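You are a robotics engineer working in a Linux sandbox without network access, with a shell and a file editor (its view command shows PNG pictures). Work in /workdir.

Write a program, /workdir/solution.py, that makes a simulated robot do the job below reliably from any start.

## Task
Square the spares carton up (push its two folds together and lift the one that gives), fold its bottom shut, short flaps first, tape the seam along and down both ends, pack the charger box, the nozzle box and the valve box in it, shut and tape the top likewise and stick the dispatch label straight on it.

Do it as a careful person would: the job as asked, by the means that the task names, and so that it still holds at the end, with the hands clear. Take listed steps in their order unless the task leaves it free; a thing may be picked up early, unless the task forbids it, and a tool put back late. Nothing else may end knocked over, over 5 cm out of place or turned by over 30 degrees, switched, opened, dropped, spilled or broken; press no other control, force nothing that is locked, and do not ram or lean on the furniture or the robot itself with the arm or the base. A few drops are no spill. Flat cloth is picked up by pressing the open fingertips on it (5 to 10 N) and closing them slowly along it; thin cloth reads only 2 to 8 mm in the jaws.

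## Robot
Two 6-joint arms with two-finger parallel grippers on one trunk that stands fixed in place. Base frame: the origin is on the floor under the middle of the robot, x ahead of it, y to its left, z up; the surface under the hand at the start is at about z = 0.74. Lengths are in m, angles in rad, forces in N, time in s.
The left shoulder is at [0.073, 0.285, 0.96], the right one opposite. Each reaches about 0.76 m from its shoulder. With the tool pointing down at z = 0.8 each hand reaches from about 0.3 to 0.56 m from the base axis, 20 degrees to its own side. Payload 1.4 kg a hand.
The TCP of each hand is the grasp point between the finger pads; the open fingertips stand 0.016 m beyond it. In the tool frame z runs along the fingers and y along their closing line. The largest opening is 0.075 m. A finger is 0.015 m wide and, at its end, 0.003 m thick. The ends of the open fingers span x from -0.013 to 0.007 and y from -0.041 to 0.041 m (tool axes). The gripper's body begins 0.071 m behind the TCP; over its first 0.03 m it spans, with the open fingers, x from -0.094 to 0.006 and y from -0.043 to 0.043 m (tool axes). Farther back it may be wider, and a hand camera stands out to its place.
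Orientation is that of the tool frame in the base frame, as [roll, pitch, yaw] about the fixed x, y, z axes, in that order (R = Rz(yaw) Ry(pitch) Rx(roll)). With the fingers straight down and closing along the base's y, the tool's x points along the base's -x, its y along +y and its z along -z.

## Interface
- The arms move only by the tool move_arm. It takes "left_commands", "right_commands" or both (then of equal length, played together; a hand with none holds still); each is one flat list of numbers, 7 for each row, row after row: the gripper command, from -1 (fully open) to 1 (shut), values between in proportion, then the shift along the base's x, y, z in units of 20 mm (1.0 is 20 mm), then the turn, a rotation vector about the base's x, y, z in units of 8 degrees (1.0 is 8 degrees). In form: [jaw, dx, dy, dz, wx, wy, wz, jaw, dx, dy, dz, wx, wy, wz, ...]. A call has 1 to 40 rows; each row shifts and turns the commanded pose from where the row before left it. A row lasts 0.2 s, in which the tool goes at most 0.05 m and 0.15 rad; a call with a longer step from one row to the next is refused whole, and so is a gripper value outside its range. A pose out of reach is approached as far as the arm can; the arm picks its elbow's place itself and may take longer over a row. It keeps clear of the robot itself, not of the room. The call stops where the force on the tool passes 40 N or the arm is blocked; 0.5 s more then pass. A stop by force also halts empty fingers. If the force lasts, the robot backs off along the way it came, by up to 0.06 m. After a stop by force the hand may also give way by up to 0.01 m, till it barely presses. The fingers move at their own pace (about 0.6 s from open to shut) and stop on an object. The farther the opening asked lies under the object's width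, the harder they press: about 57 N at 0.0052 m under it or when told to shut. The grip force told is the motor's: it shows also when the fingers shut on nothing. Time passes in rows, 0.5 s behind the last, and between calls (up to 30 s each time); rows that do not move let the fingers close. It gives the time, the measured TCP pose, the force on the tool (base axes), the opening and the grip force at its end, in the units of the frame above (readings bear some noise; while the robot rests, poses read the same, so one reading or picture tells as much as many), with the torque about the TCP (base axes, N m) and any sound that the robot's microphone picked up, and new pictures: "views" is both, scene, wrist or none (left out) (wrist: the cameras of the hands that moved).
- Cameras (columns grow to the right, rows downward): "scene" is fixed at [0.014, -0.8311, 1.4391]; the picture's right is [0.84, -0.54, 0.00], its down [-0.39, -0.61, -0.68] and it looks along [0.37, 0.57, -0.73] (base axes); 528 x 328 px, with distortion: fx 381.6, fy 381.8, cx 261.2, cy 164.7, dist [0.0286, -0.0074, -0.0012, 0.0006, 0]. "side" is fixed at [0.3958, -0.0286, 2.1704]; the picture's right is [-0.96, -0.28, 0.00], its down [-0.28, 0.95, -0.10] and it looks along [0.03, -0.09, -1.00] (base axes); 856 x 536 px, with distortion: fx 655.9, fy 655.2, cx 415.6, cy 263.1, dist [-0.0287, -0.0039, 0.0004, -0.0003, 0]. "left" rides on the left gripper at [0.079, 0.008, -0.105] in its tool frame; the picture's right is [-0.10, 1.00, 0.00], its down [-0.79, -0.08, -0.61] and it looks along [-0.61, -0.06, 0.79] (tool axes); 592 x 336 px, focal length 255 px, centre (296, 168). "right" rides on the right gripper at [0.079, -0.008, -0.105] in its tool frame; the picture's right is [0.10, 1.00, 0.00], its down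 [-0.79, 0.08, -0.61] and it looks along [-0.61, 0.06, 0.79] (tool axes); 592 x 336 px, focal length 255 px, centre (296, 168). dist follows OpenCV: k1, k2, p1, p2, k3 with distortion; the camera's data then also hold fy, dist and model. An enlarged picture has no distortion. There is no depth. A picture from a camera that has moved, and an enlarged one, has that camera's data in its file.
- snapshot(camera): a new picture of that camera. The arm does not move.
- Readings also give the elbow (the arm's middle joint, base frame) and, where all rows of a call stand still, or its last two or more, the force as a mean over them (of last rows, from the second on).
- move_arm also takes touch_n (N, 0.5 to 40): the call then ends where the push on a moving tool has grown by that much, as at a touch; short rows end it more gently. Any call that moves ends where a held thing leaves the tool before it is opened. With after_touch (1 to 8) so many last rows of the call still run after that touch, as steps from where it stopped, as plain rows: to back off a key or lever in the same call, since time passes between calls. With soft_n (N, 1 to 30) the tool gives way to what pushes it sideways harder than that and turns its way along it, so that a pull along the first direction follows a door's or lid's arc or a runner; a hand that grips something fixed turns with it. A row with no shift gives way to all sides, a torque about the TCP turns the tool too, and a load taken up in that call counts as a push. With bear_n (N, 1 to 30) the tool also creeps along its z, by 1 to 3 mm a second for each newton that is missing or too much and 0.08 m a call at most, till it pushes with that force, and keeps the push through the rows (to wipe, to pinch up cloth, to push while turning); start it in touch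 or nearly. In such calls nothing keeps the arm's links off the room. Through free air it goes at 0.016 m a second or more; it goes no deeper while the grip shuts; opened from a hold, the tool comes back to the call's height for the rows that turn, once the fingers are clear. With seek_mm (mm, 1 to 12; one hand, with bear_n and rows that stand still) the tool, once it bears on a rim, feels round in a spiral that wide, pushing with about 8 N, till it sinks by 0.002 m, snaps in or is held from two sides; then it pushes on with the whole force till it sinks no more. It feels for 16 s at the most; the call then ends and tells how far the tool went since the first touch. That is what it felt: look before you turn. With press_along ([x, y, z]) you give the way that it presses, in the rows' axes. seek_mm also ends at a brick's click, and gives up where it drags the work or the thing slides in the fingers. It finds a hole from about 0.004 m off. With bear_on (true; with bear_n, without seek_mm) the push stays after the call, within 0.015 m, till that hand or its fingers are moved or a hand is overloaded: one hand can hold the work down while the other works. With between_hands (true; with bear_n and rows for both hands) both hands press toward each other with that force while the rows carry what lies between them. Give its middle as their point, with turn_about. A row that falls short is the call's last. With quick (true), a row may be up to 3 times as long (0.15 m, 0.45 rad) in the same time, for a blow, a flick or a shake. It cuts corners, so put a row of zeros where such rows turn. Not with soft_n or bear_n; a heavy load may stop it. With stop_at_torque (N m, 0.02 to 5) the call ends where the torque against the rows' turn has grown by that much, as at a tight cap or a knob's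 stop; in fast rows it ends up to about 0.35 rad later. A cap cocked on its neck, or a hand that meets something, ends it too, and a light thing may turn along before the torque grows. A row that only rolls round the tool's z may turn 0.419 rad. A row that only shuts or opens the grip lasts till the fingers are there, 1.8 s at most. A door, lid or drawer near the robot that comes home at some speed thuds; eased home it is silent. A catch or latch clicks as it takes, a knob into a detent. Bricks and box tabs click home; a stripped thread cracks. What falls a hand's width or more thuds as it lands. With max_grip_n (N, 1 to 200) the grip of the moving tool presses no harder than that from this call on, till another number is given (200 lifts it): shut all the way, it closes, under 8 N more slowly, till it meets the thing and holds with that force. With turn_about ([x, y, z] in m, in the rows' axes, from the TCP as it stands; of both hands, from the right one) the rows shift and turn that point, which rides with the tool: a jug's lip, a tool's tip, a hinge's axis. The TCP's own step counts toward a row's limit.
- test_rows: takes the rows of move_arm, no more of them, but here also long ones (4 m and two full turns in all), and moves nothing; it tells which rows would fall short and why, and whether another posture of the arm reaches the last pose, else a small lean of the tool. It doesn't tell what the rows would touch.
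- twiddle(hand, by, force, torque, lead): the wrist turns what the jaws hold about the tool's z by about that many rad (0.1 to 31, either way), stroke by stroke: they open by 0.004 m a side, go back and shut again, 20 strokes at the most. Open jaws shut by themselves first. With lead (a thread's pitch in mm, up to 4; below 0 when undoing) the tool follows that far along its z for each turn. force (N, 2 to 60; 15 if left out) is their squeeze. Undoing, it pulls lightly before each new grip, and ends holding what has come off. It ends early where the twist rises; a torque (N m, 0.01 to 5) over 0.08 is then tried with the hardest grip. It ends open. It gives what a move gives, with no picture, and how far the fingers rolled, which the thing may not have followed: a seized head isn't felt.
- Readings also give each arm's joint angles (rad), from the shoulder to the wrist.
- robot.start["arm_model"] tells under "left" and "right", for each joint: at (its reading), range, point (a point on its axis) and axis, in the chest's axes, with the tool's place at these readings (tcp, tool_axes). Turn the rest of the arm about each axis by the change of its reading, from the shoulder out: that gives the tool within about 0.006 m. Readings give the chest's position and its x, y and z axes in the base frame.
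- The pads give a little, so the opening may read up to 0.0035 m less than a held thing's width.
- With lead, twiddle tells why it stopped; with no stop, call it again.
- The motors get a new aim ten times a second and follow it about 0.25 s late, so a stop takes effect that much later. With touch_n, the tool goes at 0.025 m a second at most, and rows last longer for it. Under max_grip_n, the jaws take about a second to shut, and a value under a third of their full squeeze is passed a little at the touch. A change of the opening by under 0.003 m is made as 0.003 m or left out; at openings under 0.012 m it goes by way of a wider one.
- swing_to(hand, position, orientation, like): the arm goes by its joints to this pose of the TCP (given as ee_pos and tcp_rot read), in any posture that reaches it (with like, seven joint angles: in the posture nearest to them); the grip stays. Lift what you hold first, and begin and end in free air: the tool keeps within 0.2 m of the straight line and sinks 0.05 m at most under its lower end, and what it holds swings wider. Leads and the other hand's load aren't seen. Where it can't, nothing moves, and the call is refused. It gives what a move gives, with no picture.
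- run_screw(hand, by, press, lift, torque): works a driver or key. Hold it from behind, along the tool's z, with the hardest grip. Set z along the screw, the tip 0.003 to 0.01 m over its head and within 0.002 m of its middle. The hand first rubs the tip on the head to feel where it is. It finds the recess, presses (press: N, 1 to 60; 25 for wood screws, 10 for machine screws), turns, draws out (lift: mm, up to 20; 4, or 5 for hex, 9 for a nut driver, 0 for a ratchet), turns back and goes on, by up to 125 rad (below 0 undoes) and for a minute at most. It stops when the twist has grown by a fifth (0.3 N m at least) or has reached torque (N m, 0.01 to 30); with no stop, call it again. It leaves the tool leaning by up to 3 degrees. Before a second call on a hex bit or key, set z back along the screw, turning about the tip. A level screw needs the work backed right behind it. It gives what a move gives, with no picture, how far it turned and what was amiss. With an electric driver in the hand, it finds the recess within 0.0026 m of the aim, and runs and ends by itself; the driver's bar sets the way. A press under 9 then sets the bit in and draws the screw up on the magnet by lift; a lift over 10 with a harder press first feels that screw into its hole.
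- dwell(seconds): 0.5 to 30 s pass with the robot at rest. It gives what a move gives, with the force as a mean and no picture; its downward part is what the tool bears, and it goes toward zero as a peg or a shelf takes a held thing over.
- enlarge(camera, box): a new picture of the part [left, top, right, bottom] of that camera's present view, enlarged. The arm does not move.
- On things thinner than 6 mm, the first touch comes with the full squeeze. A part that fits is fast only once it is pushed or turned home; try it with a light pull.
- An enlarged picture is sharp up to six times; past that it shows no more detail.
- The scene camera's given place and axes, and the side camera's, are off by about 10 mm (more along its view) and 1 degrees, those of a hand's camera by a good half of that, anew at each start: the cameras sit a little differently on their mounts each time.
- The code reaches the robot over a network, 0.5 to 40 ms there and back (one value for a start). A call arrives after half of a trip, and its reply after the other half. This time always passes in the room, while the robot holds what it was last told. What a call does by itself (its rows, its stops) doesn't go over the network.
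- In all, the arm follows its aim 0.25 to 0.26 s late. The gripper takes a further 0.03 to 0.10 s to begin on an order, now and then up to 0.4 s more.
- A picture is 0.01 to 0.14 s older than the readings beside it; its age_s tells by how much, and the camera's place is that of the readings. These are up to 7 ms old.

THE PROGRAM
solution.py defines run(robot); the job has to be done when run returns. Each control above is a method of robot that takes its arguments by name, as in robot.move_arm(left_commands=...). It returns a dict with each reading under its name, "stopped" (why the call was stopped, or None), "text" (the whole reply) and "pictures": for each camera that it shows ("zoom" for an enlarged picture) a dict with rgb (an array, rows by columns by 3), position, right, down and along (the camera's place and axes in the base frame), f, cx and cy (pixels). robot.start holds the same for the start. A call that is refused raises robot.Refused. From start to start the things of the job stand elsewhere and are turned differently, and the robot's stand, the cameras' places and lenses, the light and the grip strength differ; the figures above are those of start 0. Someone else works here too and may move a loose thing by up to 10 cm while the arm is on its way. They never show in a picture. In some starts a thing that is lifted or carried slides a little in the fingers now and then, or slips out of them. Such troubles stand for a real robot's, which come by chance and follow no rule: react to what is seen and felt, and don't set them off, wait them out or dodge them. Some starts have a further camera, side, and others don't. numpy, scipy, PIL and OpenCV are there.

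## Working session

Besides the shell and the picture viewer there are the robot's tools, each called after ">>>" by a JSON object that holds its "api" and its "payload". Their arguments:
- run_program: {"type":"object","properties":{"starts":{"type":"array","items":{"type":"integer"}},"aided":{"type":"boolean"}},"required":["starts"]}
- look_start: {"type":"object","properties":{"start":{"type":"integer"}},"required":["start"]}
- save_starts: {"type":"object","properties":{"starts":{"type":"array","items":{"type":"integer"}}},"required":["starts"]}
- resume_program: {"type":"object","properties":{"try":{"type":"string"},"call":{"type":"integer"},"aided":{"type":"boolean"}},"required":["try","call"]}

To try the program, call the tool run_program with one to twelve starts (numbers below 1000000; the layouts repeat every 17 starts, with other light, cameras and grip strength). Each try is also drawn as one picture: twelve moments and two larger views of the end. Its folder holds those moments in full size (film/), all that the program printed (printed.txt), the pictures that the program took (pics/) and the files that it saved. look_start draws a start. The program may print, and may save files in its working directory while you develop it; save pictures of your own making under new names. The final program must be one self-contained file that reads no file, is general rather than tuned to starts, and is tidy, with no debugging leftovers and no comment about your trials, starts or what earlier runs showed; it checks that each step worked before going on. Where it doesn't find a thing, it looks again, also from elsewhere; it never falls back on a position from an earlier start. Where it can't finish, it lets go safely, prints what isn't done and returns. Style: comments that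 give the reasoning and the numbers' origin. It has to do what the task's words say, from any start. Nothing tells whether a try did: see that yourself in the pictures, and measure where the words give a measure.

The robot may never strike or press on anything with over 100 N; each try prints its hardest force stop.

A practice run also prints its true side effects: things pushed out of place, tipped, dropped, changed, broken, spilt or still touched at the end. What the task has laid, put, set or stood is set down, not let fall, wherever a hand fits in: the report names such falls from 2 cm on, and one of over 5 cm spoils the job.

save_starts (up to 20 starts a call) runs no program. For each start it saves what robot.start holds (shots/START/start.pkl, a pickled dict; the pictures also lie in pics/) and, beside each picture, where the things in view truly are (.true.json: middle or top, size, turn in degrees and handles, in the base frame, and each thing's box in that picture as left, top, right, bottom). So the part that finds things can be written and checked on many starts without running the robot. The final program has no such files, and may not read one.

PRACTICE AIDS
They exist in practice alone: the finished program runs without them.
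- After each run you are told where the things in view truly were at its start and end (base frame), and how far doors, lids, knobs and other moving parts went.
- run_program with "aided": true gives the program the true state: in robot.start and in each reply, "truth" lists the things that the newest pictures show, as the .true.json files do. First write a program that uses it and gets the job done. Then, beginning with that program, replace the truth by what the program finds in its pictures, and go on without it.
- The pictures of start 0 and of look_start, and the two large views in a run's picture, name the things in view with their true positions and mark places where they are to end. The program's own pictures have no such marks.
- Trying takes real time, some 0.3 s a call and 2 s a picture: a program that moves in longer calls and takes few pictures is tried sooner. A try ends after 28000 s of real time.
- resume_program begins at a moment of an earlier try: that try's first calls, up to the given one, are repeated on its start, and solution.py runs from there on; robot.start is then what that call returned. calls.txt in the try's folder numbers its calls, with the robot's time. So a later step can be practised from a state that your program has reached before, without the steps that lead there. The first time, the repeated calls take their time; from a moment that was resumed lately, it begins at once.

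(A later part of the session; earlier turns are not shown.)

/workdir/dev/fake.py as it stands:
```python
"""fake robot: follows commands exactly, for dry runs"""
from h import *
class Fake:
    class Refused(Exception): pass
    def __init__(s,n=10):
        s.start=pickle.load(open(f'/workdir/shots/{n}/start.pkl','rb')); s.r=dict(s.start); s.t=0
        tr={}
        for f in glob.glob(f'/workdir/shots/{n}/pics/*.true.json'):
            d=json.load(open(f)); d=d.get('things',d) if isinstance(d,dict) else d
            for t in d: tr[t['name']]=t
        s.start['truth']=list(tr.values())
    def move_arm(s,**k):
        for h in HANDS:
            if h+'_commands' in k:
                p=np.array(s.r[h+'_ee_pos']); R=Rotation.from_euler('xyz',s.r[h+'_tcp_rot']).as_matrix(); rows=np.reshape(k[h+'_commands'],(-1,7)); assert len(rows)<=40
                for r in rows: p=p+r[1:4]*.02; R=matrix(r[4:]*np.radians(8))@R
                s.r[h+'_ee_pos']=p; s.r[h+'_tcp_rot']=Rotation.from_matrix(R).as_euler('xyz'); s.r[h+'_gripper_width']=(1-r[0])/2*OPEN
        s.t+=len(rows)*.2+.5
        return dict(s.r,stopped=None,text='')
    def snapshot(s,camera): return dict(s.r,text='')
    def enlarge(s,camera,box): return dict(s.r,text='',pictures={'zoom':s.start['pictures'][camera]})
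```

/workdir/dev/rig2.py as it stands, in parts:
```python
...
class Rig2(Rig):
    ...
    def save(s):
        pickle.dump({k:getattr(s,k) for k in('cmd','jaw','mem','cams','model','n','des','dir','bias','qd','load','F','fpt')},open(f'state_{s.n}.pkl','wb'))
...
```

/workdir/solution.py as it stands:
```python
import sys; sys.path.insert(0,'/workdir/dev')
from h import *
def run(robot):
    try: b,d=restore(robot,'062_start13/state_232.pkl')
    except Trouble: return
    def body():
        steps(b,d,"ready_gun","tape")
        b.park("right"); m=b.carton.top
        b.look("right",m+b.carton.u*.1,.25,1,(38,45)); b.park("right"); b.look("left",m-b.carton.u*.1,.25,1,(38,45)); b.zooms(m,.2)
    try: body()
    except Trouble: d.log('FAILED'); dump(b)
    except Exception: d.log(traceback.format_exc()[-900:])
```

```bash
cd /workdir; cat src/g_flaps.py src/h_tape.py src/z_job.py
```

```text
# ---------------------------------------------------------------------------------------------
# Folding the flaps
# ---------------------------------------------------------------------------------------------

SHORTS, LONGS = FLAPS[:2], FLAPS[2:]
LONG_ANGLES = [-18, 0, 8, 17, 28, 40, 52, 64, 77, 90, 70, 35]


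def on_flap(carton, name, R, reach, along=0.0, force=0.0, jaw=0.0):
    """Fingertips on a flap's outer face, reach from its hinge and along (u or w) from its middle, pushing it shut."""
    hinge, out, normal = carton.flap(name)
    return tip_at(hinge + out * reach + carton.wall(name)[1] * along - normal * 0.008, R, jaw, normal * force)


def hand_options(toward, tilt, roll=0, span=(15, 8, 20)):
    """Tool axes round a favourite bearing, tilt and roll, up to two spans from it, each with a cost for how far off it is."""
    steps = np.stack(np.meshgrid(*[np.arange(-2, 3)] * 3), -1).reshape(-1, 3)
    return [(0.03 * step @ step, pointing(*(step * span + (toward, tilt, roll)))) for step in steps]


class Folder(Squarer):
    """Folds the upper flaps."""

    def press(self, **ways):
        """Take hands through waypoints that push. Creases differ in stiffness, and a fingertip that ran ahead of its flap
        would slide toward the hinge; so each push is corrected by how far the finger stays behind, before it goes on.
        A hand that pinches the carton holds against the pushes."""
        extra, shift = dict.fromkeys(ways, 0.0), dict.fromkeys(ways, np.zeros(3))
        for stage in zip(*ways.values()):
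            for _ in range(3):
                goals = {hand: Way(way.p + shift[hand], way.R, way.jaw, self.arms[hand].bearable(unit(way.push) * max(norm(way.push) + extra[hand], 0.5)))
                         for hand, way in zip(ways, stage)}
                against = -sum(way.push for way in goals.values()) * vec(1, 1, 0)
                self.rig.move(speed=0.06, **goals, **{hand: arm.here(push=against) for hand, arm in self.arms.items() if arm.holds() and hand not in ways and not arm.weight})
                misses, lags = {hand: self.arms[hand].miss() + shift[hand] for hand in ways}, []
                for hand, miss in misses.items():
                    arm, along = self.arms[hand], unit(goals[hand].push)
                    lags.append(-miss @ along)
                    extra[hand] = np.clip(extra[hand] + 0.7 * lags[-1] / (along @ arm.give(arm.q) @ along), -3, 5)
                    shift[hand] = np.clip(shift[hand] - 0.5 * (miss + along * lags[-1]), -0.012, 0.012)
                if max(map(norm, misses.values())) < 0.009:
                    break
            self.note(" .")
            if max(lags) > 0.025:
                raise Trouble("a flap is stuck")

    @staticmethod
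    def pinch(carton, along, slant, facing):
        """Open fingers round the near flap's edge, slanted along it."""
        hinge, out, _ = carton.flap("near", 0)
        return Way(hinge + out * (FLAP - 0.016) + carton.u * along, frame(carton.u * sin(slant) - out * cos(slant), carton.u * facing), 0.045)

    def unpinch(self, hand):
        if self.arms[hand].holds():
            self.rig.move(**{hand: self.arms[hand].here()})
            self.rig.grip(hand, 0.045)
            self.rig.move(**{hand: self.arms[hand].here().back(0.05)})

    def come_to(self, angles, pinch=False, **jobs):
        """Bring hands before their flaps, and give their waypoints for pushing the flaps through these angles and letting them back.
        A hand's job is its flap, contact(carton, axes, angle, pushing) that gives a waypoint, and the tool axes to choose from.
        An empty carton slides at under 1 N, so for a single push the other hand may first pinch the near flap."""
        peak, other = np.argmax(angles), self.other(next(iter(jobs)))

        def stages():
            # The tube turns square about its near wall while the first short flap goes in.
            first, wall = self.carton, self.carton.wall("near")[0]
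            cartons = [first.but(shear=first.shear + (90 - first.shear) * ramp(i, 1.5, 2),
                                 **{name: a + first.values[name] * (1 - max(a, 0) / angles[peak]) * (i < peak) for name, _, _ in jobs.values()}) for i, a in enumerate(angles)]
            return [c.but(**dict(zip("xy", c.centre + wall - c.wall("near")[0]))) for c in cartons]

        def path(hand, turns):
            return [jobs[hand][1](carton, R, a, 0 < i <= peak) for i, (carton, R, a) in enumerate(zip(cartons, turns, angles))]

        cartons, turns, goals = stages(), {}, {}
        beside = [other.here(0)] * 6 + [None] * len(angles) if other.push.any() else None
        for hand, (_, _, options) in jobs.items():
            turns[hand], ease = self.plan_turns(hand, lambda turns: path(hand, turns), options, cartons, beside)
            beside = path(hand, turns[hand])
            self.note("plan", hand, *dict.fromkeys("%d/%d" % (wrap(bearing(R[:, 2]) - self.carton.yaw), np.degrees(np.arccos(-R[2, 2]))) for R in turns[hand]), ease, truth=False)
            if ease < -0.5:
                raise Trouble(f"the {hand} hand has no room at the carton")
        if not other.push.any():
            self.park(hand)
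        if pinch:
            grip, ease = self.choose(lambda *grip: self.comfort(other.name, [self.pinch(self.carton, *grip)] * len(angles), "carton", touched=self.carton.blocks(), beside=beside),
                                     [(0, other.side * along, -other.side * slant, facing) for along in (0.06, 0.09) for slant in range(-20, 61, 10) for facing in (1, -1)])
            self.note("pinch", grip, ease, truth=False)
            self.travel(other.name, self.pinch(self.carton, *grip).back(0.05))
        for hand in jobs:
            self.travel(hand, path(hand, turns[hand])[0].back(0.02))
        self.glance("carton", *HANDS)
        cartons = stages()
        ways = {hand: path(hand, turns[hand]) for hand in jobs}
        self.rig.move(speed=0.06, **{hand: way[0] for hand, way in ways.items()}, **({other.name: self.pinch(self.carton, *grip)} if pinch else {}))
        self.rig.trim(*jobs)
        if pinch and self.rig.grip(other.name, 0) < 0.0012:
            raise Trouble("the near flap was missed")
        self.things["carton"] = cartons[peak].values
        return [way[1:] for way in ways.values()]

    def let_back(self, rests, **ways):
        """Hands let their flaps spring back to about the angles in rests, and leave."""
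        self.rig.move(speed=0.06, **{hand: ways[hand] + [ways[hand][-1].back(0.04)] if hand in ways else arm.here() for hand, arm in self.arms.items()})
        self.things["carton"] = dict(self.carton.values, **rests)
        for hand in HANDS:
            self.unpinch(hand)
        self.see_carton(hands=[])

    def push_short(self, hand, depth):
        """Press the short flap on this hand's side to that angle; gives the waypoints for letting it back.

        Pushed from both ends, the tube would shear flat. Held by its near wall and pushed by two open fingertips
        abreast, it turns square; and once the flap is half in, that keeps it square."""
        name, side, u, w = SHORTS[hand == "right"], self.arms[hand].side, self.carton.u, self.carton.w
        angles = [a for a in (-20, -3, 8, 18, 30, 43, 56, 70, 85, 100, 116, 132, 145) if a < depth - 6] + [depth]
        back = [a for a in (125, 100, 70) if a < depth]

        def contact(carton, R, angle, pushing):
            abreast = np.cross(carton.flap(name, min(angle, 43))[2], R[:, 2])
            R = frame(R[:, 2], np.cross(abreast * (abreast @ R[:, 1]), R[:, 2]))
            return on_flap(carton, name, R, 0.062, -0.012 * (angle < 80), np.interp(angle, (0, 15, 150), (1, 3, 6)) * pushing, OPEN * (angle < 80 and (pushing or angle < 0)))

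        options = [(abs(ahead) / 60 + abs(lean - 30) / 200, turn(u, ahead) @ turn(w, side * lean) @ frame(-Z, facing * u))
                   for ahead in range(-6, 31, 6) for lean in range(0, 49, 8) for facing in (1, -1)]
        (ways,) = self.come_to(angles + back, pinch=True, **{hand: (name, contact, options)})
        self.press(**{hand: ways[:-len(back)]})
        return ways[-len(back):]

    def crease(self, hand):
        """Press a short flap far into the carton, so that it stays down: a crease keeps 0.65 of a bend beyond 15 degrees."""
        name = SHORTS[hand == "right"]
        self.let_back({name: 88}, **{hand: self.push_short(hand, 156 + 6 * (self.carton.values[name] > 60))})

    def long_job(self, hand):
        """The left hand works along the far flap, the right hand from in front of the near one."""
        name, yaw = LONGS[hand == "left"], self.carton.yaw

        def contact(carton, R, angle, pushing):
            return on_flap(carton, name, R, np.interp(carton.values[name], (40, 80), (0.074, 0.066)), self.arms[hand].side * 0.015,
                           np.interp(angle, (0, 15, 77, 90), (1, 3, 4, 7)) * pushing)

        return name, contact, hand_options(yaw + 8, 50, 0, (8, 7, 10)) if hand == "left" else hand_options(yaw + 125, 42)

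    def fold_longs(self):
        """Fold both long flaps right down, at once so that the pushes cancel. Let go, they come half way back and keep the short flaps in."""
        left, right = self.come_to(LONG_ANGLES, **{hand: self.long_job(hand) for hand in HANDS})
        self.press(left=left[:-2], right=right[:-2])
        self.rig.call("dwell", seconds=5)       # a crease that is held takes a little more set
        self.let_back(dict.fromkeys(LONGS, 50), left=left[-2:], right=right[-2:])

    def shut(self):
        """Short flaps first, then the long ones, till those rest low enough for one hand to shut both."""
        for _ in range(3):
            if min(self.carton.values[name] for name in LONGS) < 45:
                self.fold_longs()

    def hold_shut(self, beside):
        """The left hand's open fingertips come down astride the seam, shut both long flaps and keep them so.
        It leaves room for the right hand to come to the waypoint beside."""
        def stages():
            first = min(self.carton.values[name] for name in LONGS)
            return [self.carton.but(**dict.fromkeys(LONGS, angle)) for angle in np.linspace(first, 90, 5)[[0, 0, 1, 2, 3, 4]]]

        def path(turns):
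            ways = []
            for i, (carton, R) in enumerate(zip(stages(), turns)):
                hinge, out, _ = carton.flap("far")
                jaw = np.clip(WIDTH + 0.13 * out @ carton.w, 0.05, OPEN)
                height = hinge[2] + out[2] * (WIDTH - jaw) / 2 / -(out @ carton.w) + 0.007 + 0.03 * (i == 0)
                ways.append(tip_at(vec(*carton.centre[:2], height) - carton.u * 0.07, R, jaw, -Z * (0, 1, 4, 6, 8, 11)[i]))
            return ways

        options = [(tilt / 300, pointing(self.carton.yaw + off, tilt)) for off in (0, 8) for tilt in range(25, 66, 5)]
        turns, ease = self.plan_turns("left", path, options, stages(), [self.arms["right"].here(0)] * 5 + [beside])
        self.note("plan hold", *dict.fromkeys("%d/%d" % (wrap(bearing(R[:, 2]) - self.carton.yaw), np.degrees(np.arccos(-R[2, 2]))) for R in turns), ease, truth=False)
        self.travel("left", path(turns)[0])
        self.glance("carton", "left")
        self.rig.trim("left")
        self.press(left=path(turns)[1:])
        self.things["carton"] = stages()[-1].values
        self.glance("carton", "left")
        if self.arms["left"].tip()[2] > self.carton.top[2] + 0.012:
            raise Trouble("the long flaps are not shut")


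# ---------------------------------------------------------------------------------------------
# Taping
# ---------------------------------------------------------------------------------------------

GUN_MIDDLE, GUN_WEIGHT = vec(0.015, 0, 0), 5.4
# Grips on the handle: the TCP's place and the tool's axes in the gun's axes, and how far the gun has since slid and turned.
# For taping it is held near its middle, with the camera toward the nose; only so can the wrist take it over both ends.
TAPING = dict(at=vec(-0.049, 0.0175, 0.002), tool=np.eye(3), slid=np.zeros(3), turned=np.zeros(3))
# For sliding it over the table, the hand is the other way round, and may lean to reach farther.
SHIFTING = [(abs(aside) / 30 + abs(slant - 25) / 60 - 4 * (along + 0.08), dict(TAPING, at=vec(along, 0.0175, 0.002), tool=turn(X, aside) @ frame(vec(sin(slant), 0, cos(slant)), -X)))
            for along in (-0.08, -0.11, -0.135) for slant in (15, 25, 35) for aside in (0, -10, -20)]
# The roller's way from the right end over the top to the left end. Each station gives its middle's place (to the left of the
# top's middle, and above it), the gun's lean (0: nose down, 90: nose back along the seam), and the push (to the left, down).
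# Tape sticks where the roller presses with 3 N. At 35 degrees back from a face, the blade cuts it.
END = LENGTH / 2 + BOARD + ROLLER_RADIUS
BEFORE = (-END - 0.03, -0.05, -12, 0, 0)
UP_THE_END = [(-END, -0.05, -12, 1, 0), (-END, -0.05, -12, 5.5, 0), (-END, -0.03, -9, 5.5, 0), (-END, -0.015, -5, 5, 0), (-END, -0.005, -2, 5, 0),
              (-END, -0.005, -2, 0.5, 0), (-END, 0.02, 2, 0, 0), (-0.116, 0.02, 5, 0, 0), (-0.116, 0.012, 5, 0, 1),
              *[(s, 0.012, 8, 0, 5.5) for s in (-0.116, -0.09, -0.06, -0.03)]]
DOWN_THE_END = [*[(s, 0.012, lean, 0, 5.5) for s, lean in ((-0.01, 18), (0.01, 28), (0.03, 38), (0.05, 47), (0.07, 56), (0.095, 64), (0.115, 70))],
                (0.115, 0.012, 70, 0, 0.5), (END + 0.006, 0.016, 70, 0, 0), (END + 0.006, -0.008, 70, 0, 0), (END, -0.008, 70, -1, 0), (END, -0.008, 70, -5, 0),
                (END, -0.03, 67, -5, 0), (END, -0.06, 64, -5, 0), (END, -0.062, 56, -4, 0), (END, -0.062, 48, -3, 0), (END + 0.025, -0.06, 50, 0, 0)]


def held_gun(grasp):
    """The gun's origin and axes, in tool axes."""
    axes = matrix(grasp["turned"]) @ grasp["tool"].T
    return grasp["slid"] - axes @ grasp["at"], axes


def gun_at(grasp, origin, axes, jaw=0, push=(0, 0, 0)):
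    """The hand's waypoint for this pose of the gun."""
    held_origin, held_axes = held_gun(grasp)
    R = axes @ held_axes.T
    return Way(origin - R @ held_origin, R, jaw, push)


def between(first, last, share):
    return {name: first[name] + share * (last[name] - first[name]) for name in ("x", "y", "yaw")}


class Taper(Folder):
    """Works the tape gun with the right hand."""

    def carry_gun(self, grasp):
        arm, (origin, axes) = self.arms["right"], held_gun(grasp)
        self.grasp = grasp
        arm.cargo = np.c_[origin + GUN_SPHERES[:, :3] @ axes.T, GUN_SPHERES[:, 3]]
        arm.weight, arm.weight_at, arm.point = GUN_WEIGHT, origin + axes @ GUN_MIDDLE, origin + axes @ ROLLER

    def station(self, along, height, lean, ahead, down):
        carton = self.carton
        axes = turn(carton.w, -lean) @ np.column_stack([-Z, -carton.u, carton.w])
        return gun_at(self.grasp, carton.top - carton.u * along + Z * height - axes @ ROLLER, axes, 0, -carton.u * ahead - Z * down)

    def gun_ease(self, grasp, values):
        way = gun_at(grasp, *lying_gun(values), 0.06)
        return self.comfort("right", [way.back(0.07), way], "gun")

    def grip_gun(self, grasp):
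        def way(distance):
            return gun_at(grasp, *lying_gun(self.things["gun"]), 0.06).back(distance)

        self.travel("right", way(0.07))
        self.glance("gun", "right")
        self.rig.move(speed=0.06, right=way(0.03))
        self.rig.trim("right")
        self.rig.move(speed=0.05, right=way(0))
        if not 0.017 < self.rig.grip("right", 0) < 0.027:
            raise Trouble("the gun's handle was missed")

    def leave_gun(self, values):
        arm = self.arms["right"]
        arm.let_go()
        self.things["gun"] = values
        self.rig.move(right=arm.here())
        self.rig.grip("right", 0.06)
        self.rig.move(right=arm.here().back(0.08))

    def shift_gun(self, goal):
        """Slide the gun over the table to another place."""
        (grasp,), ease = self.choose(lambda grasp: min(self.gun_ease(grasp, values) for values in (self.things["gun"], goal)), SHIFTING)
        self.note("shifting", grasp["at"][0], grasp["tool"][:, 2], ease, truth=False)
        self.grip_gun(grasp)
        self.rig.move(speed=0.06, swivel=20, right=[gun_at(grasp, *lying_gun(between(self.things["gun"], goal, f))) for f in (0.33, 0.67, 1)])
        self.leave_gun(goal)
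        self.refresh("gun")

    def ready_gun(self):
        """Where the wrist cannot roll or reach as far as the taping grip needs, the gun is first shifted on the table."""
        def score(goal):
            sweep = [b.corners() for f in (0.5, 1) for b in obstacle("gun", between(first, goal, f))]
            return min(self.gun_ease(TAPING, goal), self.room(np.vstack(sweep), "gun") / 0.03, (goal["x"] - self.table_edge - 0.1) / 0.05)

        self.park("left")
        self.refresh("gun")
        first = self.things["gun"]
        if self.gun_ease(TAPING, first) < 0.3:
            (goal,), ease = self.choose(score, [(2 * np.hypot(dx, dy) + twist / 150, dict(x=first["x"] + dx, y=first["y"] + dy, yaw=first["yaw"] + twist))
                                                for dx in (0, -0.04, -0.08) for dy in (-0.04, 0, 0.04) for twist in range(0, 61, 10)])
            self.note("shift gun", np.array([goal[k] - first[k] for k in NEAR_SPREAD]), ease, truth=False)
            self.shift_gun(goal)

    def take_gun(self):
        self.grip_gun(TAPING)
        self.gun_place = self.things.pop("gun")
        self.carry_gun(TAPING)
        self.rig.move(speed=0.06, right=self.arms["right"].here().shifted(Z * 0.07))

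    def see_gun(self):
        """Measure how the gun sits in the jaws: it can slide along them and turn about their closing line."""
        def model(values):
            origin, axes = held_gun(values)
            return gun_parts(p + R @ origin, R @ axes)

        arm = self.arms["right"]
        views = [self.snap("right")] + self.zooms(arm.here().p, 0.2)
        if not arm.holds():
            raise Trouble("the gun has slipped out")
        p, R, _ = arm.true()
        for view in views:
            view.screens = self.blocks()
        spread = dict(slid=vec(0.015, 0.001, 0.008), turned=vec(0.02, 0.15, 0.02))
        best = max((fit(views, model, dict(self.grasp, slid=self.grasp["slid"] + X * d), spread) for d in (0, 0.02, 0.04, -0.02)), key=Fit.merit)
        self.note_gun(best, views)
        self.carry_gun(best)

    def return_gun(self):
        origin, axes = lying_gun(self.gun_place)
        self.travel("right", gun_at(self.grasp, origin + Z * 0.07, axes))
        self.see_gun()
        self.rig.move(speed=0.06, right=gun_at(self.grasp, origin + Z * 0.012, axes))
        self.rig.trim("right")
        self.rig.move(speed=0.03, right=gun_at(self.grasp, origin - Z * 0.003, axes))
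        self.leave_gun(self.gun_place)

    def roll(self, stations):
        """Take the roller through stations, while the left hand bears down on the carton and takes half of the sideways push.
        Friction and the tape's pull hold the roller back, so its aim is moved on by as much as it stays behind."""
        (left, right), shift = self.arms.values(), np.zeros(3)
        for station in stations:
            way = self.station(*station)
            free = np.array([d for d, force in zip((self.carton.u, Z), station[3:]) if not force])
            shift = shift @ free.T @ free
            for _ in range(4):
                self.rig.move(speed=0.04, swivel=20, right=Way(way.p + shift, way.R, 0, way.push), left=left.here(push=left.bearable(vec(*-way.push[:2] / 2, -10))))
                miss = right.miss() + shift
                if norm(free @ miss) < 0.004:
                    break
                shift = np.clip(shift - 0.7 * miss @ free.T @ free, -0.025, 0.025)
            self.note(" .", np.array(station), np.round(vec(-self.carton.u @ miss, self.carton.w @ miss, miss[2]) * 1e3), _, truth=False)
            if norm(miss) > 0.025 or norm(left.miss()) > 0.03:
                raise Trouble("the roller is off its way")

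    def anchor(self, ways):
        """The left hand's shut fingertips on the far flap, out of the way of the gun as the right hand takes these waypoints."""
        carton = self.carton

        def way(along, R):
            return tip_at(carton.top + carton.u * along + carton.w * 0.062 + Z * 0.004, R, 0, -7 * Z)

        options = [(cost + abs(along + 0.05), along, R) for cost, R in hand_options(carton.yaw - 38, 55, -30, (10, 8, 15)) for along in (-0.07, -0.04)]
        best, ease = self.choose(lambda *o: self.comfort("left", [way(*o)] * len(ways), "carton", touched=carton.blocks(), beside=ways), options)
        self.note("anchor", best[0], wrap(bearing(best[1][:, 2]) - carton.yaw), ease, truth=False)
        return way(*best)

    def tape(self):
        """Tape the seam in one stroke: up the right end, along the top and down the left end."""
        left = self.arms["left"]
        self.carry_gun(TAPING)      # for planning only
        self.hold_shut(self.station(*UP_THE_END[-1]))
        self.arms["right"].let_go()
        self.take_gun()
        self.travel("right", self.station(*BEFORE))
        self.see_gun()
        self.rig.move(right=self.station(*BEFORE))
        self.rig.trim("right")
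        self.roll(UP_THE_END)
        self.note("up")
        anchor = self.anchor([self.station(*s) for s in DOWN_THE_END])
        self.rig.move(left=[left.here(), left.here().shifted(Z * 0.03), anchor.shifted(Z * 0.03), anchor.shifted(0), anchor])
        self.note("anchored")
        self.roll(DOWN_THE_END)
        self.rig.move(left=[left.here(), left.here().shifted(Z * 0.05)])
        self.note("taped")
        self.park("left")
        self.return_gun()


class Job(Taper):
    def attempt(self, step, tries=4):
        for _ in range(tries):
            try:
                return step()
            except Trouble as trouble:
                last = trouble
                self.back_off()
                self.refresh(*LOOSE)
                self.see_carton({}, dict(shear=2.2), dict(shear=30), dict(shear=85), shear=10)
        raise last
```

```bash
cd /workdir; cat dev/h.py dev/R dev/M dev/T dev/dry.py dev/stubs.py; python - <<'E'
from PIL import Image
import glob
fs=['398_right','402_left','403_zoom','404_zoom','383_side','387_right']
ims=[Image.open(f'runs/065_start13/pics/{f}.png').convert('RGB') for f in fs]
W=700
ims=[i.resize((W,int(i.height*W/i.width))) for i in ims]
H=max(i.height for i in ims)
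S=Image.new('RGB',(W*2,H*3))
for k,i in enumerate(ims): S.paste(i,((k%2)*W,(k//2)*H))
S.save('pics/a.png')
E
```

```text
"""dev harness: builds src/*.py into the module job, logs, pickles"""
import os
os.environ.setdefault('OPENBLAS_NUM_THREADS','1'); os.environ.setdefault('OMP_NUM_THREADS','1')
import sys,glob,pickle,time,types,json,traceback,hashlib
SRC=''.join(open(f).read() for f in sorted(glob.glob('/workdir/src/*.py')))
INRUN='/runs/' in os.getcwd()
path=os.path.abspath('job_src.txt') if INRUN else '/tmp/job_src.py'
open(path,'w').write(SRC)
job=types.ModuleType('job'); sys.modules['job']=job; exec(compile(SRC,path,'exec'),job.__dict__)
from job import *
cv2.setNumThreads(1)
np.set_printoptions(precision=3,suppress=True,linewidth=220,legacy='1.25')
Top=[c for c in job.__dict__.values() if isinstance(c,type) and issubclass(c,Bench)][-1]
def things(r): return {t['name'].replace('spares carton','c'):t for t in r.get('truth') or []}
VERBOSE=[0]; DEV=[]
class Dev:
    """wraps the robot: counts calls, keeps the truth, logs"""
    def __init__(s,robot,n=0):
        s.robot=robot; s.start=robot.start; s.Refused=robot.Refused; s.n=n; s.T=things(robot.start); s.fresh=set(s.T); s.t=robot.start.get('time_s',0); s.f=open('log.txt','w') if INRUN else sys.stdout; s.last=robot.start; DEV.append(s)
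    def log(s,*a): print(f'[{s.n} {s.t:.0f}s]',*a,file=s.f); s.f.flush()
    def __getattr__(s,name):
        def call(**k):
            r=getattr(s.robot,name)(**k); s.n+=1; s.t=r.get('time_s',s.t); s.last=r
            if name in('snapshot','enlarge'): t=things(r); s.T.update(t); s.fresh=set(t)
            x=[l[:90] for l in r['text'].split('\n') if l.lower().startswith(('heard','sound'))]+[l[:5]+l[l.find('(row'):][:110] for l in r['text'].split('\n') if 'out of reach' in l]
            if VERBOSE[0] and name=='move_arm': s.log([l for l in r['text'].split('\n') if not l.startswith(('left_','right_','time_s','chest'))])
            if x: s.log('  ',x)
            return r
        return call
def dump(b,name=None):
    r=b.rig.robot; b.rig.robot=None
    for v in b.first.values(): v.maps={}
    try: pickle.dump((b.__dict__,r.n,r.T),open(name or f'state_{r.n}.pkl','wb'))
    finally: b.rig.robot=r
def restore(robot,name):
    D,n,T=pickle.load(open(name if name[0]=='/' else '/workdir/runs/'+name,'rb')); b=Top.__new__(Top); b.__dict__.update(D)
    d=Dev(robot,n); d.T=dict(T,**d.T); b.rig.robot=d; b.rig.read(robot.start); return b,d
def begin(robot):
    """a bench after its survey, from the cache if this start was surveyed before"""
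    d=Dev(robot); b=Top(d); f='/workdir/dev/cache/'+hashlib.md5(np.round(robot.start['pictures']['scene']['position'],4).tobytes()).hexdigest()[:8]+'.pkl'
    if os.path.exists(f):
        b.things,e,b.table_edge,T=pickle.load(open(f,'rb')); b.unseen=[]; d.T=dict(T,**d.T)
        for k in e: b.errors[k][:]=e[k]
    else:
        b.survey(); pickle.dump((b.things,b.errors,b.table_edge,d.T),open(f,'wb')); d.log(compare(b,d.T),'edge %.3f'%b.table_edge)
    return b,d
JLOG=[]
_call=Rig.call
def call(r,control,**k):
    o=_call(r,control,**k)
    if control=='move_arm' and INRUN:
        for a in r.arms.values():
            if a.name+'_commands' in k: JLOG.append((r.robot.n,a.name,a.solve(*a.command)[0],a.q,a.aim,a.drift.copy(),a.bias.copy(),a.push,a.weight,sys._getframe(2).f_code.co_name))
        if len(JLOG)%20<2: pickle.dump(JLOG,open('joints.pkl','wb'))
    return o
Rig.call=call
def cstr(T,fresh=None):
    g=lambda n:(T['c '+n]['now'] if 'c '+n in T and (fresh is None or 'c '+n in fresh) else None)
    f=lambda v:'-' if v is None else '%.0f'%v if abs(v)>9 or abs(v)<1 else '%.1f'%v
    t=T.get('c') if fresh is None or 'c' in fresh else None
    sh=[v for v in(g('left wall'),g('right wall')) if v is not None]
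    o='sh '+f(sh[0] if sh else None)
    for e in('bottom','top'): o+=' %s '%e[0]+','.join(f(g(f'{k} {e} flap')) for k in('left','right','front','back'))
    if t: o+=' wall(%.3f,%.3f,%.3f) yaw %.0f tilt %.0f'%(*t['centre'],t['yaw'],t['tilt'])
    return o
def note(b,*a,truth=True):
    d=b.rig.robot; o=''
    if truth and INRUN and d.start.get('truth') is not None:
        d.snapshot(camera='side' if 'side' in b.first else 'scene'); o=cstr(d.T,d.fresh)
    d.log(*[round(x,3) if isinstance(x,float) else x for x in a],'|',o,'|',*['%s miss%s felt%s'%(h[0],np.round(r.miss()*1e3).astype(int),np.round(r.felt()).astype(int)) for h,r in b.arms.items() if r.push.any()])
Bench.note=note
def vstr(f): return ' '.join('%s %s'%(k,('%.3f' if k in'xy' else '%.0f')%v) for k,v in f.items() if isinstance(v,(int,float)) and v)+' (%.2f %d)'%(getattr(f,'support',0),getattr(f,'count',0))
_refit=Bench.refit
def refit(b,name,views,*a,**k):
    old=b.things[name]; ok=_refit(b,name,views,*a,**k); f=b.things[name]; d=b.rig.robot; who=sys._getframe(1).f_code.co_name
    if who=='glance' and (name!=sys._getframe(1).f_locals['target']) and np.hypot(f['x']-old['x'],f['y']-old['y'])<.008: return ok
    d.log(who,name,vstr(f) if ok else 'NOT FOUND','|',cstr(d.T,d.fresh) if name=='carton' else compare(b,d.T,name))
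    if INRUN:
        for v in views: v.maps={}
        pickle.dump((name,old,f,views,d.T),open(f'fit_{d.n}{name[0]}.pkl','wb'))
    return ok
Bench.refit=refit
def compare(b,T,only=None):
    o=[]
    for n,tn,dy,per in(('gun','red tape gun',0,360),('feeder','dispatch label',90,360),('leaflet','carton leaflet',90,360),('charger box',0,0,180),('nozzle box',0,0,180),('valve box',0,90,180)):
        t=T.get(tn or n); v=b.things.get(n)
        if only and n!=only: continue
        if t and v: o.append('%s %d,%d,%.0f(%.2f %d)'%(n[:3],(v['x']-t['centre'][0])*1e3,(v['y']-t['centre'][1])*1e3,wrap(v['yaw']-t['yaw']-dy,per),getattr(v,'support',0),getattr(v,'count',0)))
        elif not v: o.append(n[:3]+' MISSING')
    return ' '.join(o)
def steps(b,d,*names):
    """run steps, saving the state after each"""
    try:
        for n in names:
            getattr(b,n)() if isinstance(n,str) else n(); dump(b); d.log('DONE',n if isinstance(n,str) else '')
    finally: d.log('cpu %.0f'%time.process_time())
def why(b,hand,ways,*without,touched=(),beside=None):
    a=b.arms[hand]; o=[]
    for i,w in enumerate(ways):
        q,sp=a.joints(w); m=np.minimum(q-RANGE[:,0],RANGE[:,1]-q)-vec(0,0,0,0,.25,0); S=a.spheres(q,ways[0].jaw)
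        body=np.delete(S,15+np.flatnonzero(hand_spheres(0)[:,2]>TIP-.04),axis=0)
        g={n:min(k.gap(S).min() for k in obstacle(n,v)) for n,v in b.things.items() if n not in without}
        g.update(table=(body[:,2]-body[:,3]).min()-TABLE,self=sphere_gap(S[15:],S[:9]),body=min(k.gap(S[3:]).min() for k in BODY))
        if len(touched): g['touched']=min(k.gap(body).min() for k in touched)
        if beside: ot=b.arms[HANDS[hand=='left']]; bw=beside[min(i,len(beside)-1)]; g['arm']=sphere_gap(S,ot.spheres(ot.joints(bw)[0],beside[0].jaw))
        n=min(g,key=g.get); o.append('J%d %.2f%s %s %d'%(m.argmin()+1,m.min(),' reach %.3f'%sp if sp<.03 else '',n[:5],g[n]*1e3))
    return ' | '.join(o)

_init=Trouble.__init__
def tinit(s,*a):
    _init(s,*a)
    if DEV: DEV[-1].log('trouble:',str(a[0])[:110],[f'{f.name}:{f.lineno}' for f in traceback.extract_stack()[:-1] if 'job_src' in f.filename][-4:])
Trouble.__init__=tinit

SPLIT=[0]
_move=Rig.move
def move(r,speed=.1,swivel=35,rate=20,wait=0,**ways):
    n=max(len(w) if isinstance(w,list) else 1 for w in ways.values())
    if not SPLIT[0] or n==1: return _move(r,speed,swivel,rate,wait,**ways)
    ways={k:w if isinstance(w,list) else [w] for k,w in ways.items()}
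    for i in range(n):
        _move(r,speed,swivel,rate,wait*(i==n-1),**{k:w[min(i,len(w)-1)] for k,w in ways.items()}); SPLIT[0].note('  .',i)
Rig.move=move

def note_gun(b,f,views):
    d=b.rig.robot; t=d.T.get('red tape gun'); p,R,_=b.arms['right'].true(); o,a=held_gun(f)
    d.log('held gun slid',np.round(f['slid']*1e3),'turned',np.round(np.degrees(f['turned'])),'(%.2f %d)'%(f.support,f.count),'| vs truth',np.round((p+R@o-t['centre'])*1e3) if t and 'red tape gun' in d.fresh else '-')
    if INRUN:
        for v in views: v.maps={}
        pickle.dump((f,views,d.T),open(f'gun_{d.n}.pkl','wb'))
Bench.note_gun=note_gun
#!/bin/bash
# R STATE 'python body' : writes a dev solution.py that restores STATE (or begins, with -)
if [ "$1" = - ]; then init='b,d=begin(robot)'; else init="b,d=restore(robot,'$1.pkl')"; fi
cat > /workdir/solution.py <<F
import sys; sys.path.insert(0,'/workdir/dev')
from h import *
def run(robot):
    try: $init
    except Trouble: return
    def body():
$(echo "$2" | sed 's/^/        /')
    try: body()
    except Trouble: d.log('FAILED'); dump(b)
    except Exception: d.log(traceback.format_exc()[-900:])
F
#!/bin/bash
/workdir/dev/L ${1:-.} ${2:-70} ${3:-190} | sed -E 's/wall\(([-0-9.]+),([-0-9.]+),0.87.\)/\1,\2/; s/miss//g; s/felt//g; s/ (left|right) end / /g; s/\[ +/[/g; s/  +/ /g; s/^\[([0-9]+) [0-9]+s\] \. \|/./'
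#!/bin/bash
/workdir/dev/M ${1:-.} 200 200 | grep -v "heard: rip" | sed -E 's/^\[([0-9]+) [0-9]+s\]/\1/; s/\| \| l/l/; s/\. / /g' | tail -n ${2:-60}
"""dry run of solution.py: the arms follow their aims, the cameras confirm what is believed"""
import sys; sys.path.insert(0,'/workdir/dev')
from fake import *
import h,re
src=open('/workdir/solution.py').read(); n=int(re.search(r'start(\d+)',src).group(1)) if 'restore' in src else int(sys.argv[1])
def read(r,reply):
    for a in r.arms.values():
        if a.aim is not None: a.q=a.aim; a.width=max(a.jaw,0.003)
if 'restore' in src: Rig.read=read
Bench.refit=lambda *a,**k:True; Bench.snap=lambda *a:None; Bench.zooms=lambda *a:[]; h.dump=lambda *a,**k:None
Fake.dwell=lambda s,**k:dict(s.r,text='',stopped=None)
exec(open('/workdir/dev/stubs.py').read())
g={}; exec(src,g); g['dump']=h.dump; f=Fake(n); g['run'](f); print('sim',round(f.t))
Taper.see_gun=lambda s:None
_g=Rig.grip
def _grip(r,n,o,force=200):
    w=_g(r,n,o,force); f=sys._getframe(1).f_code.co_name
    return 0.021 if f=='grip_gun' else w
Rig.grip=_grip
```

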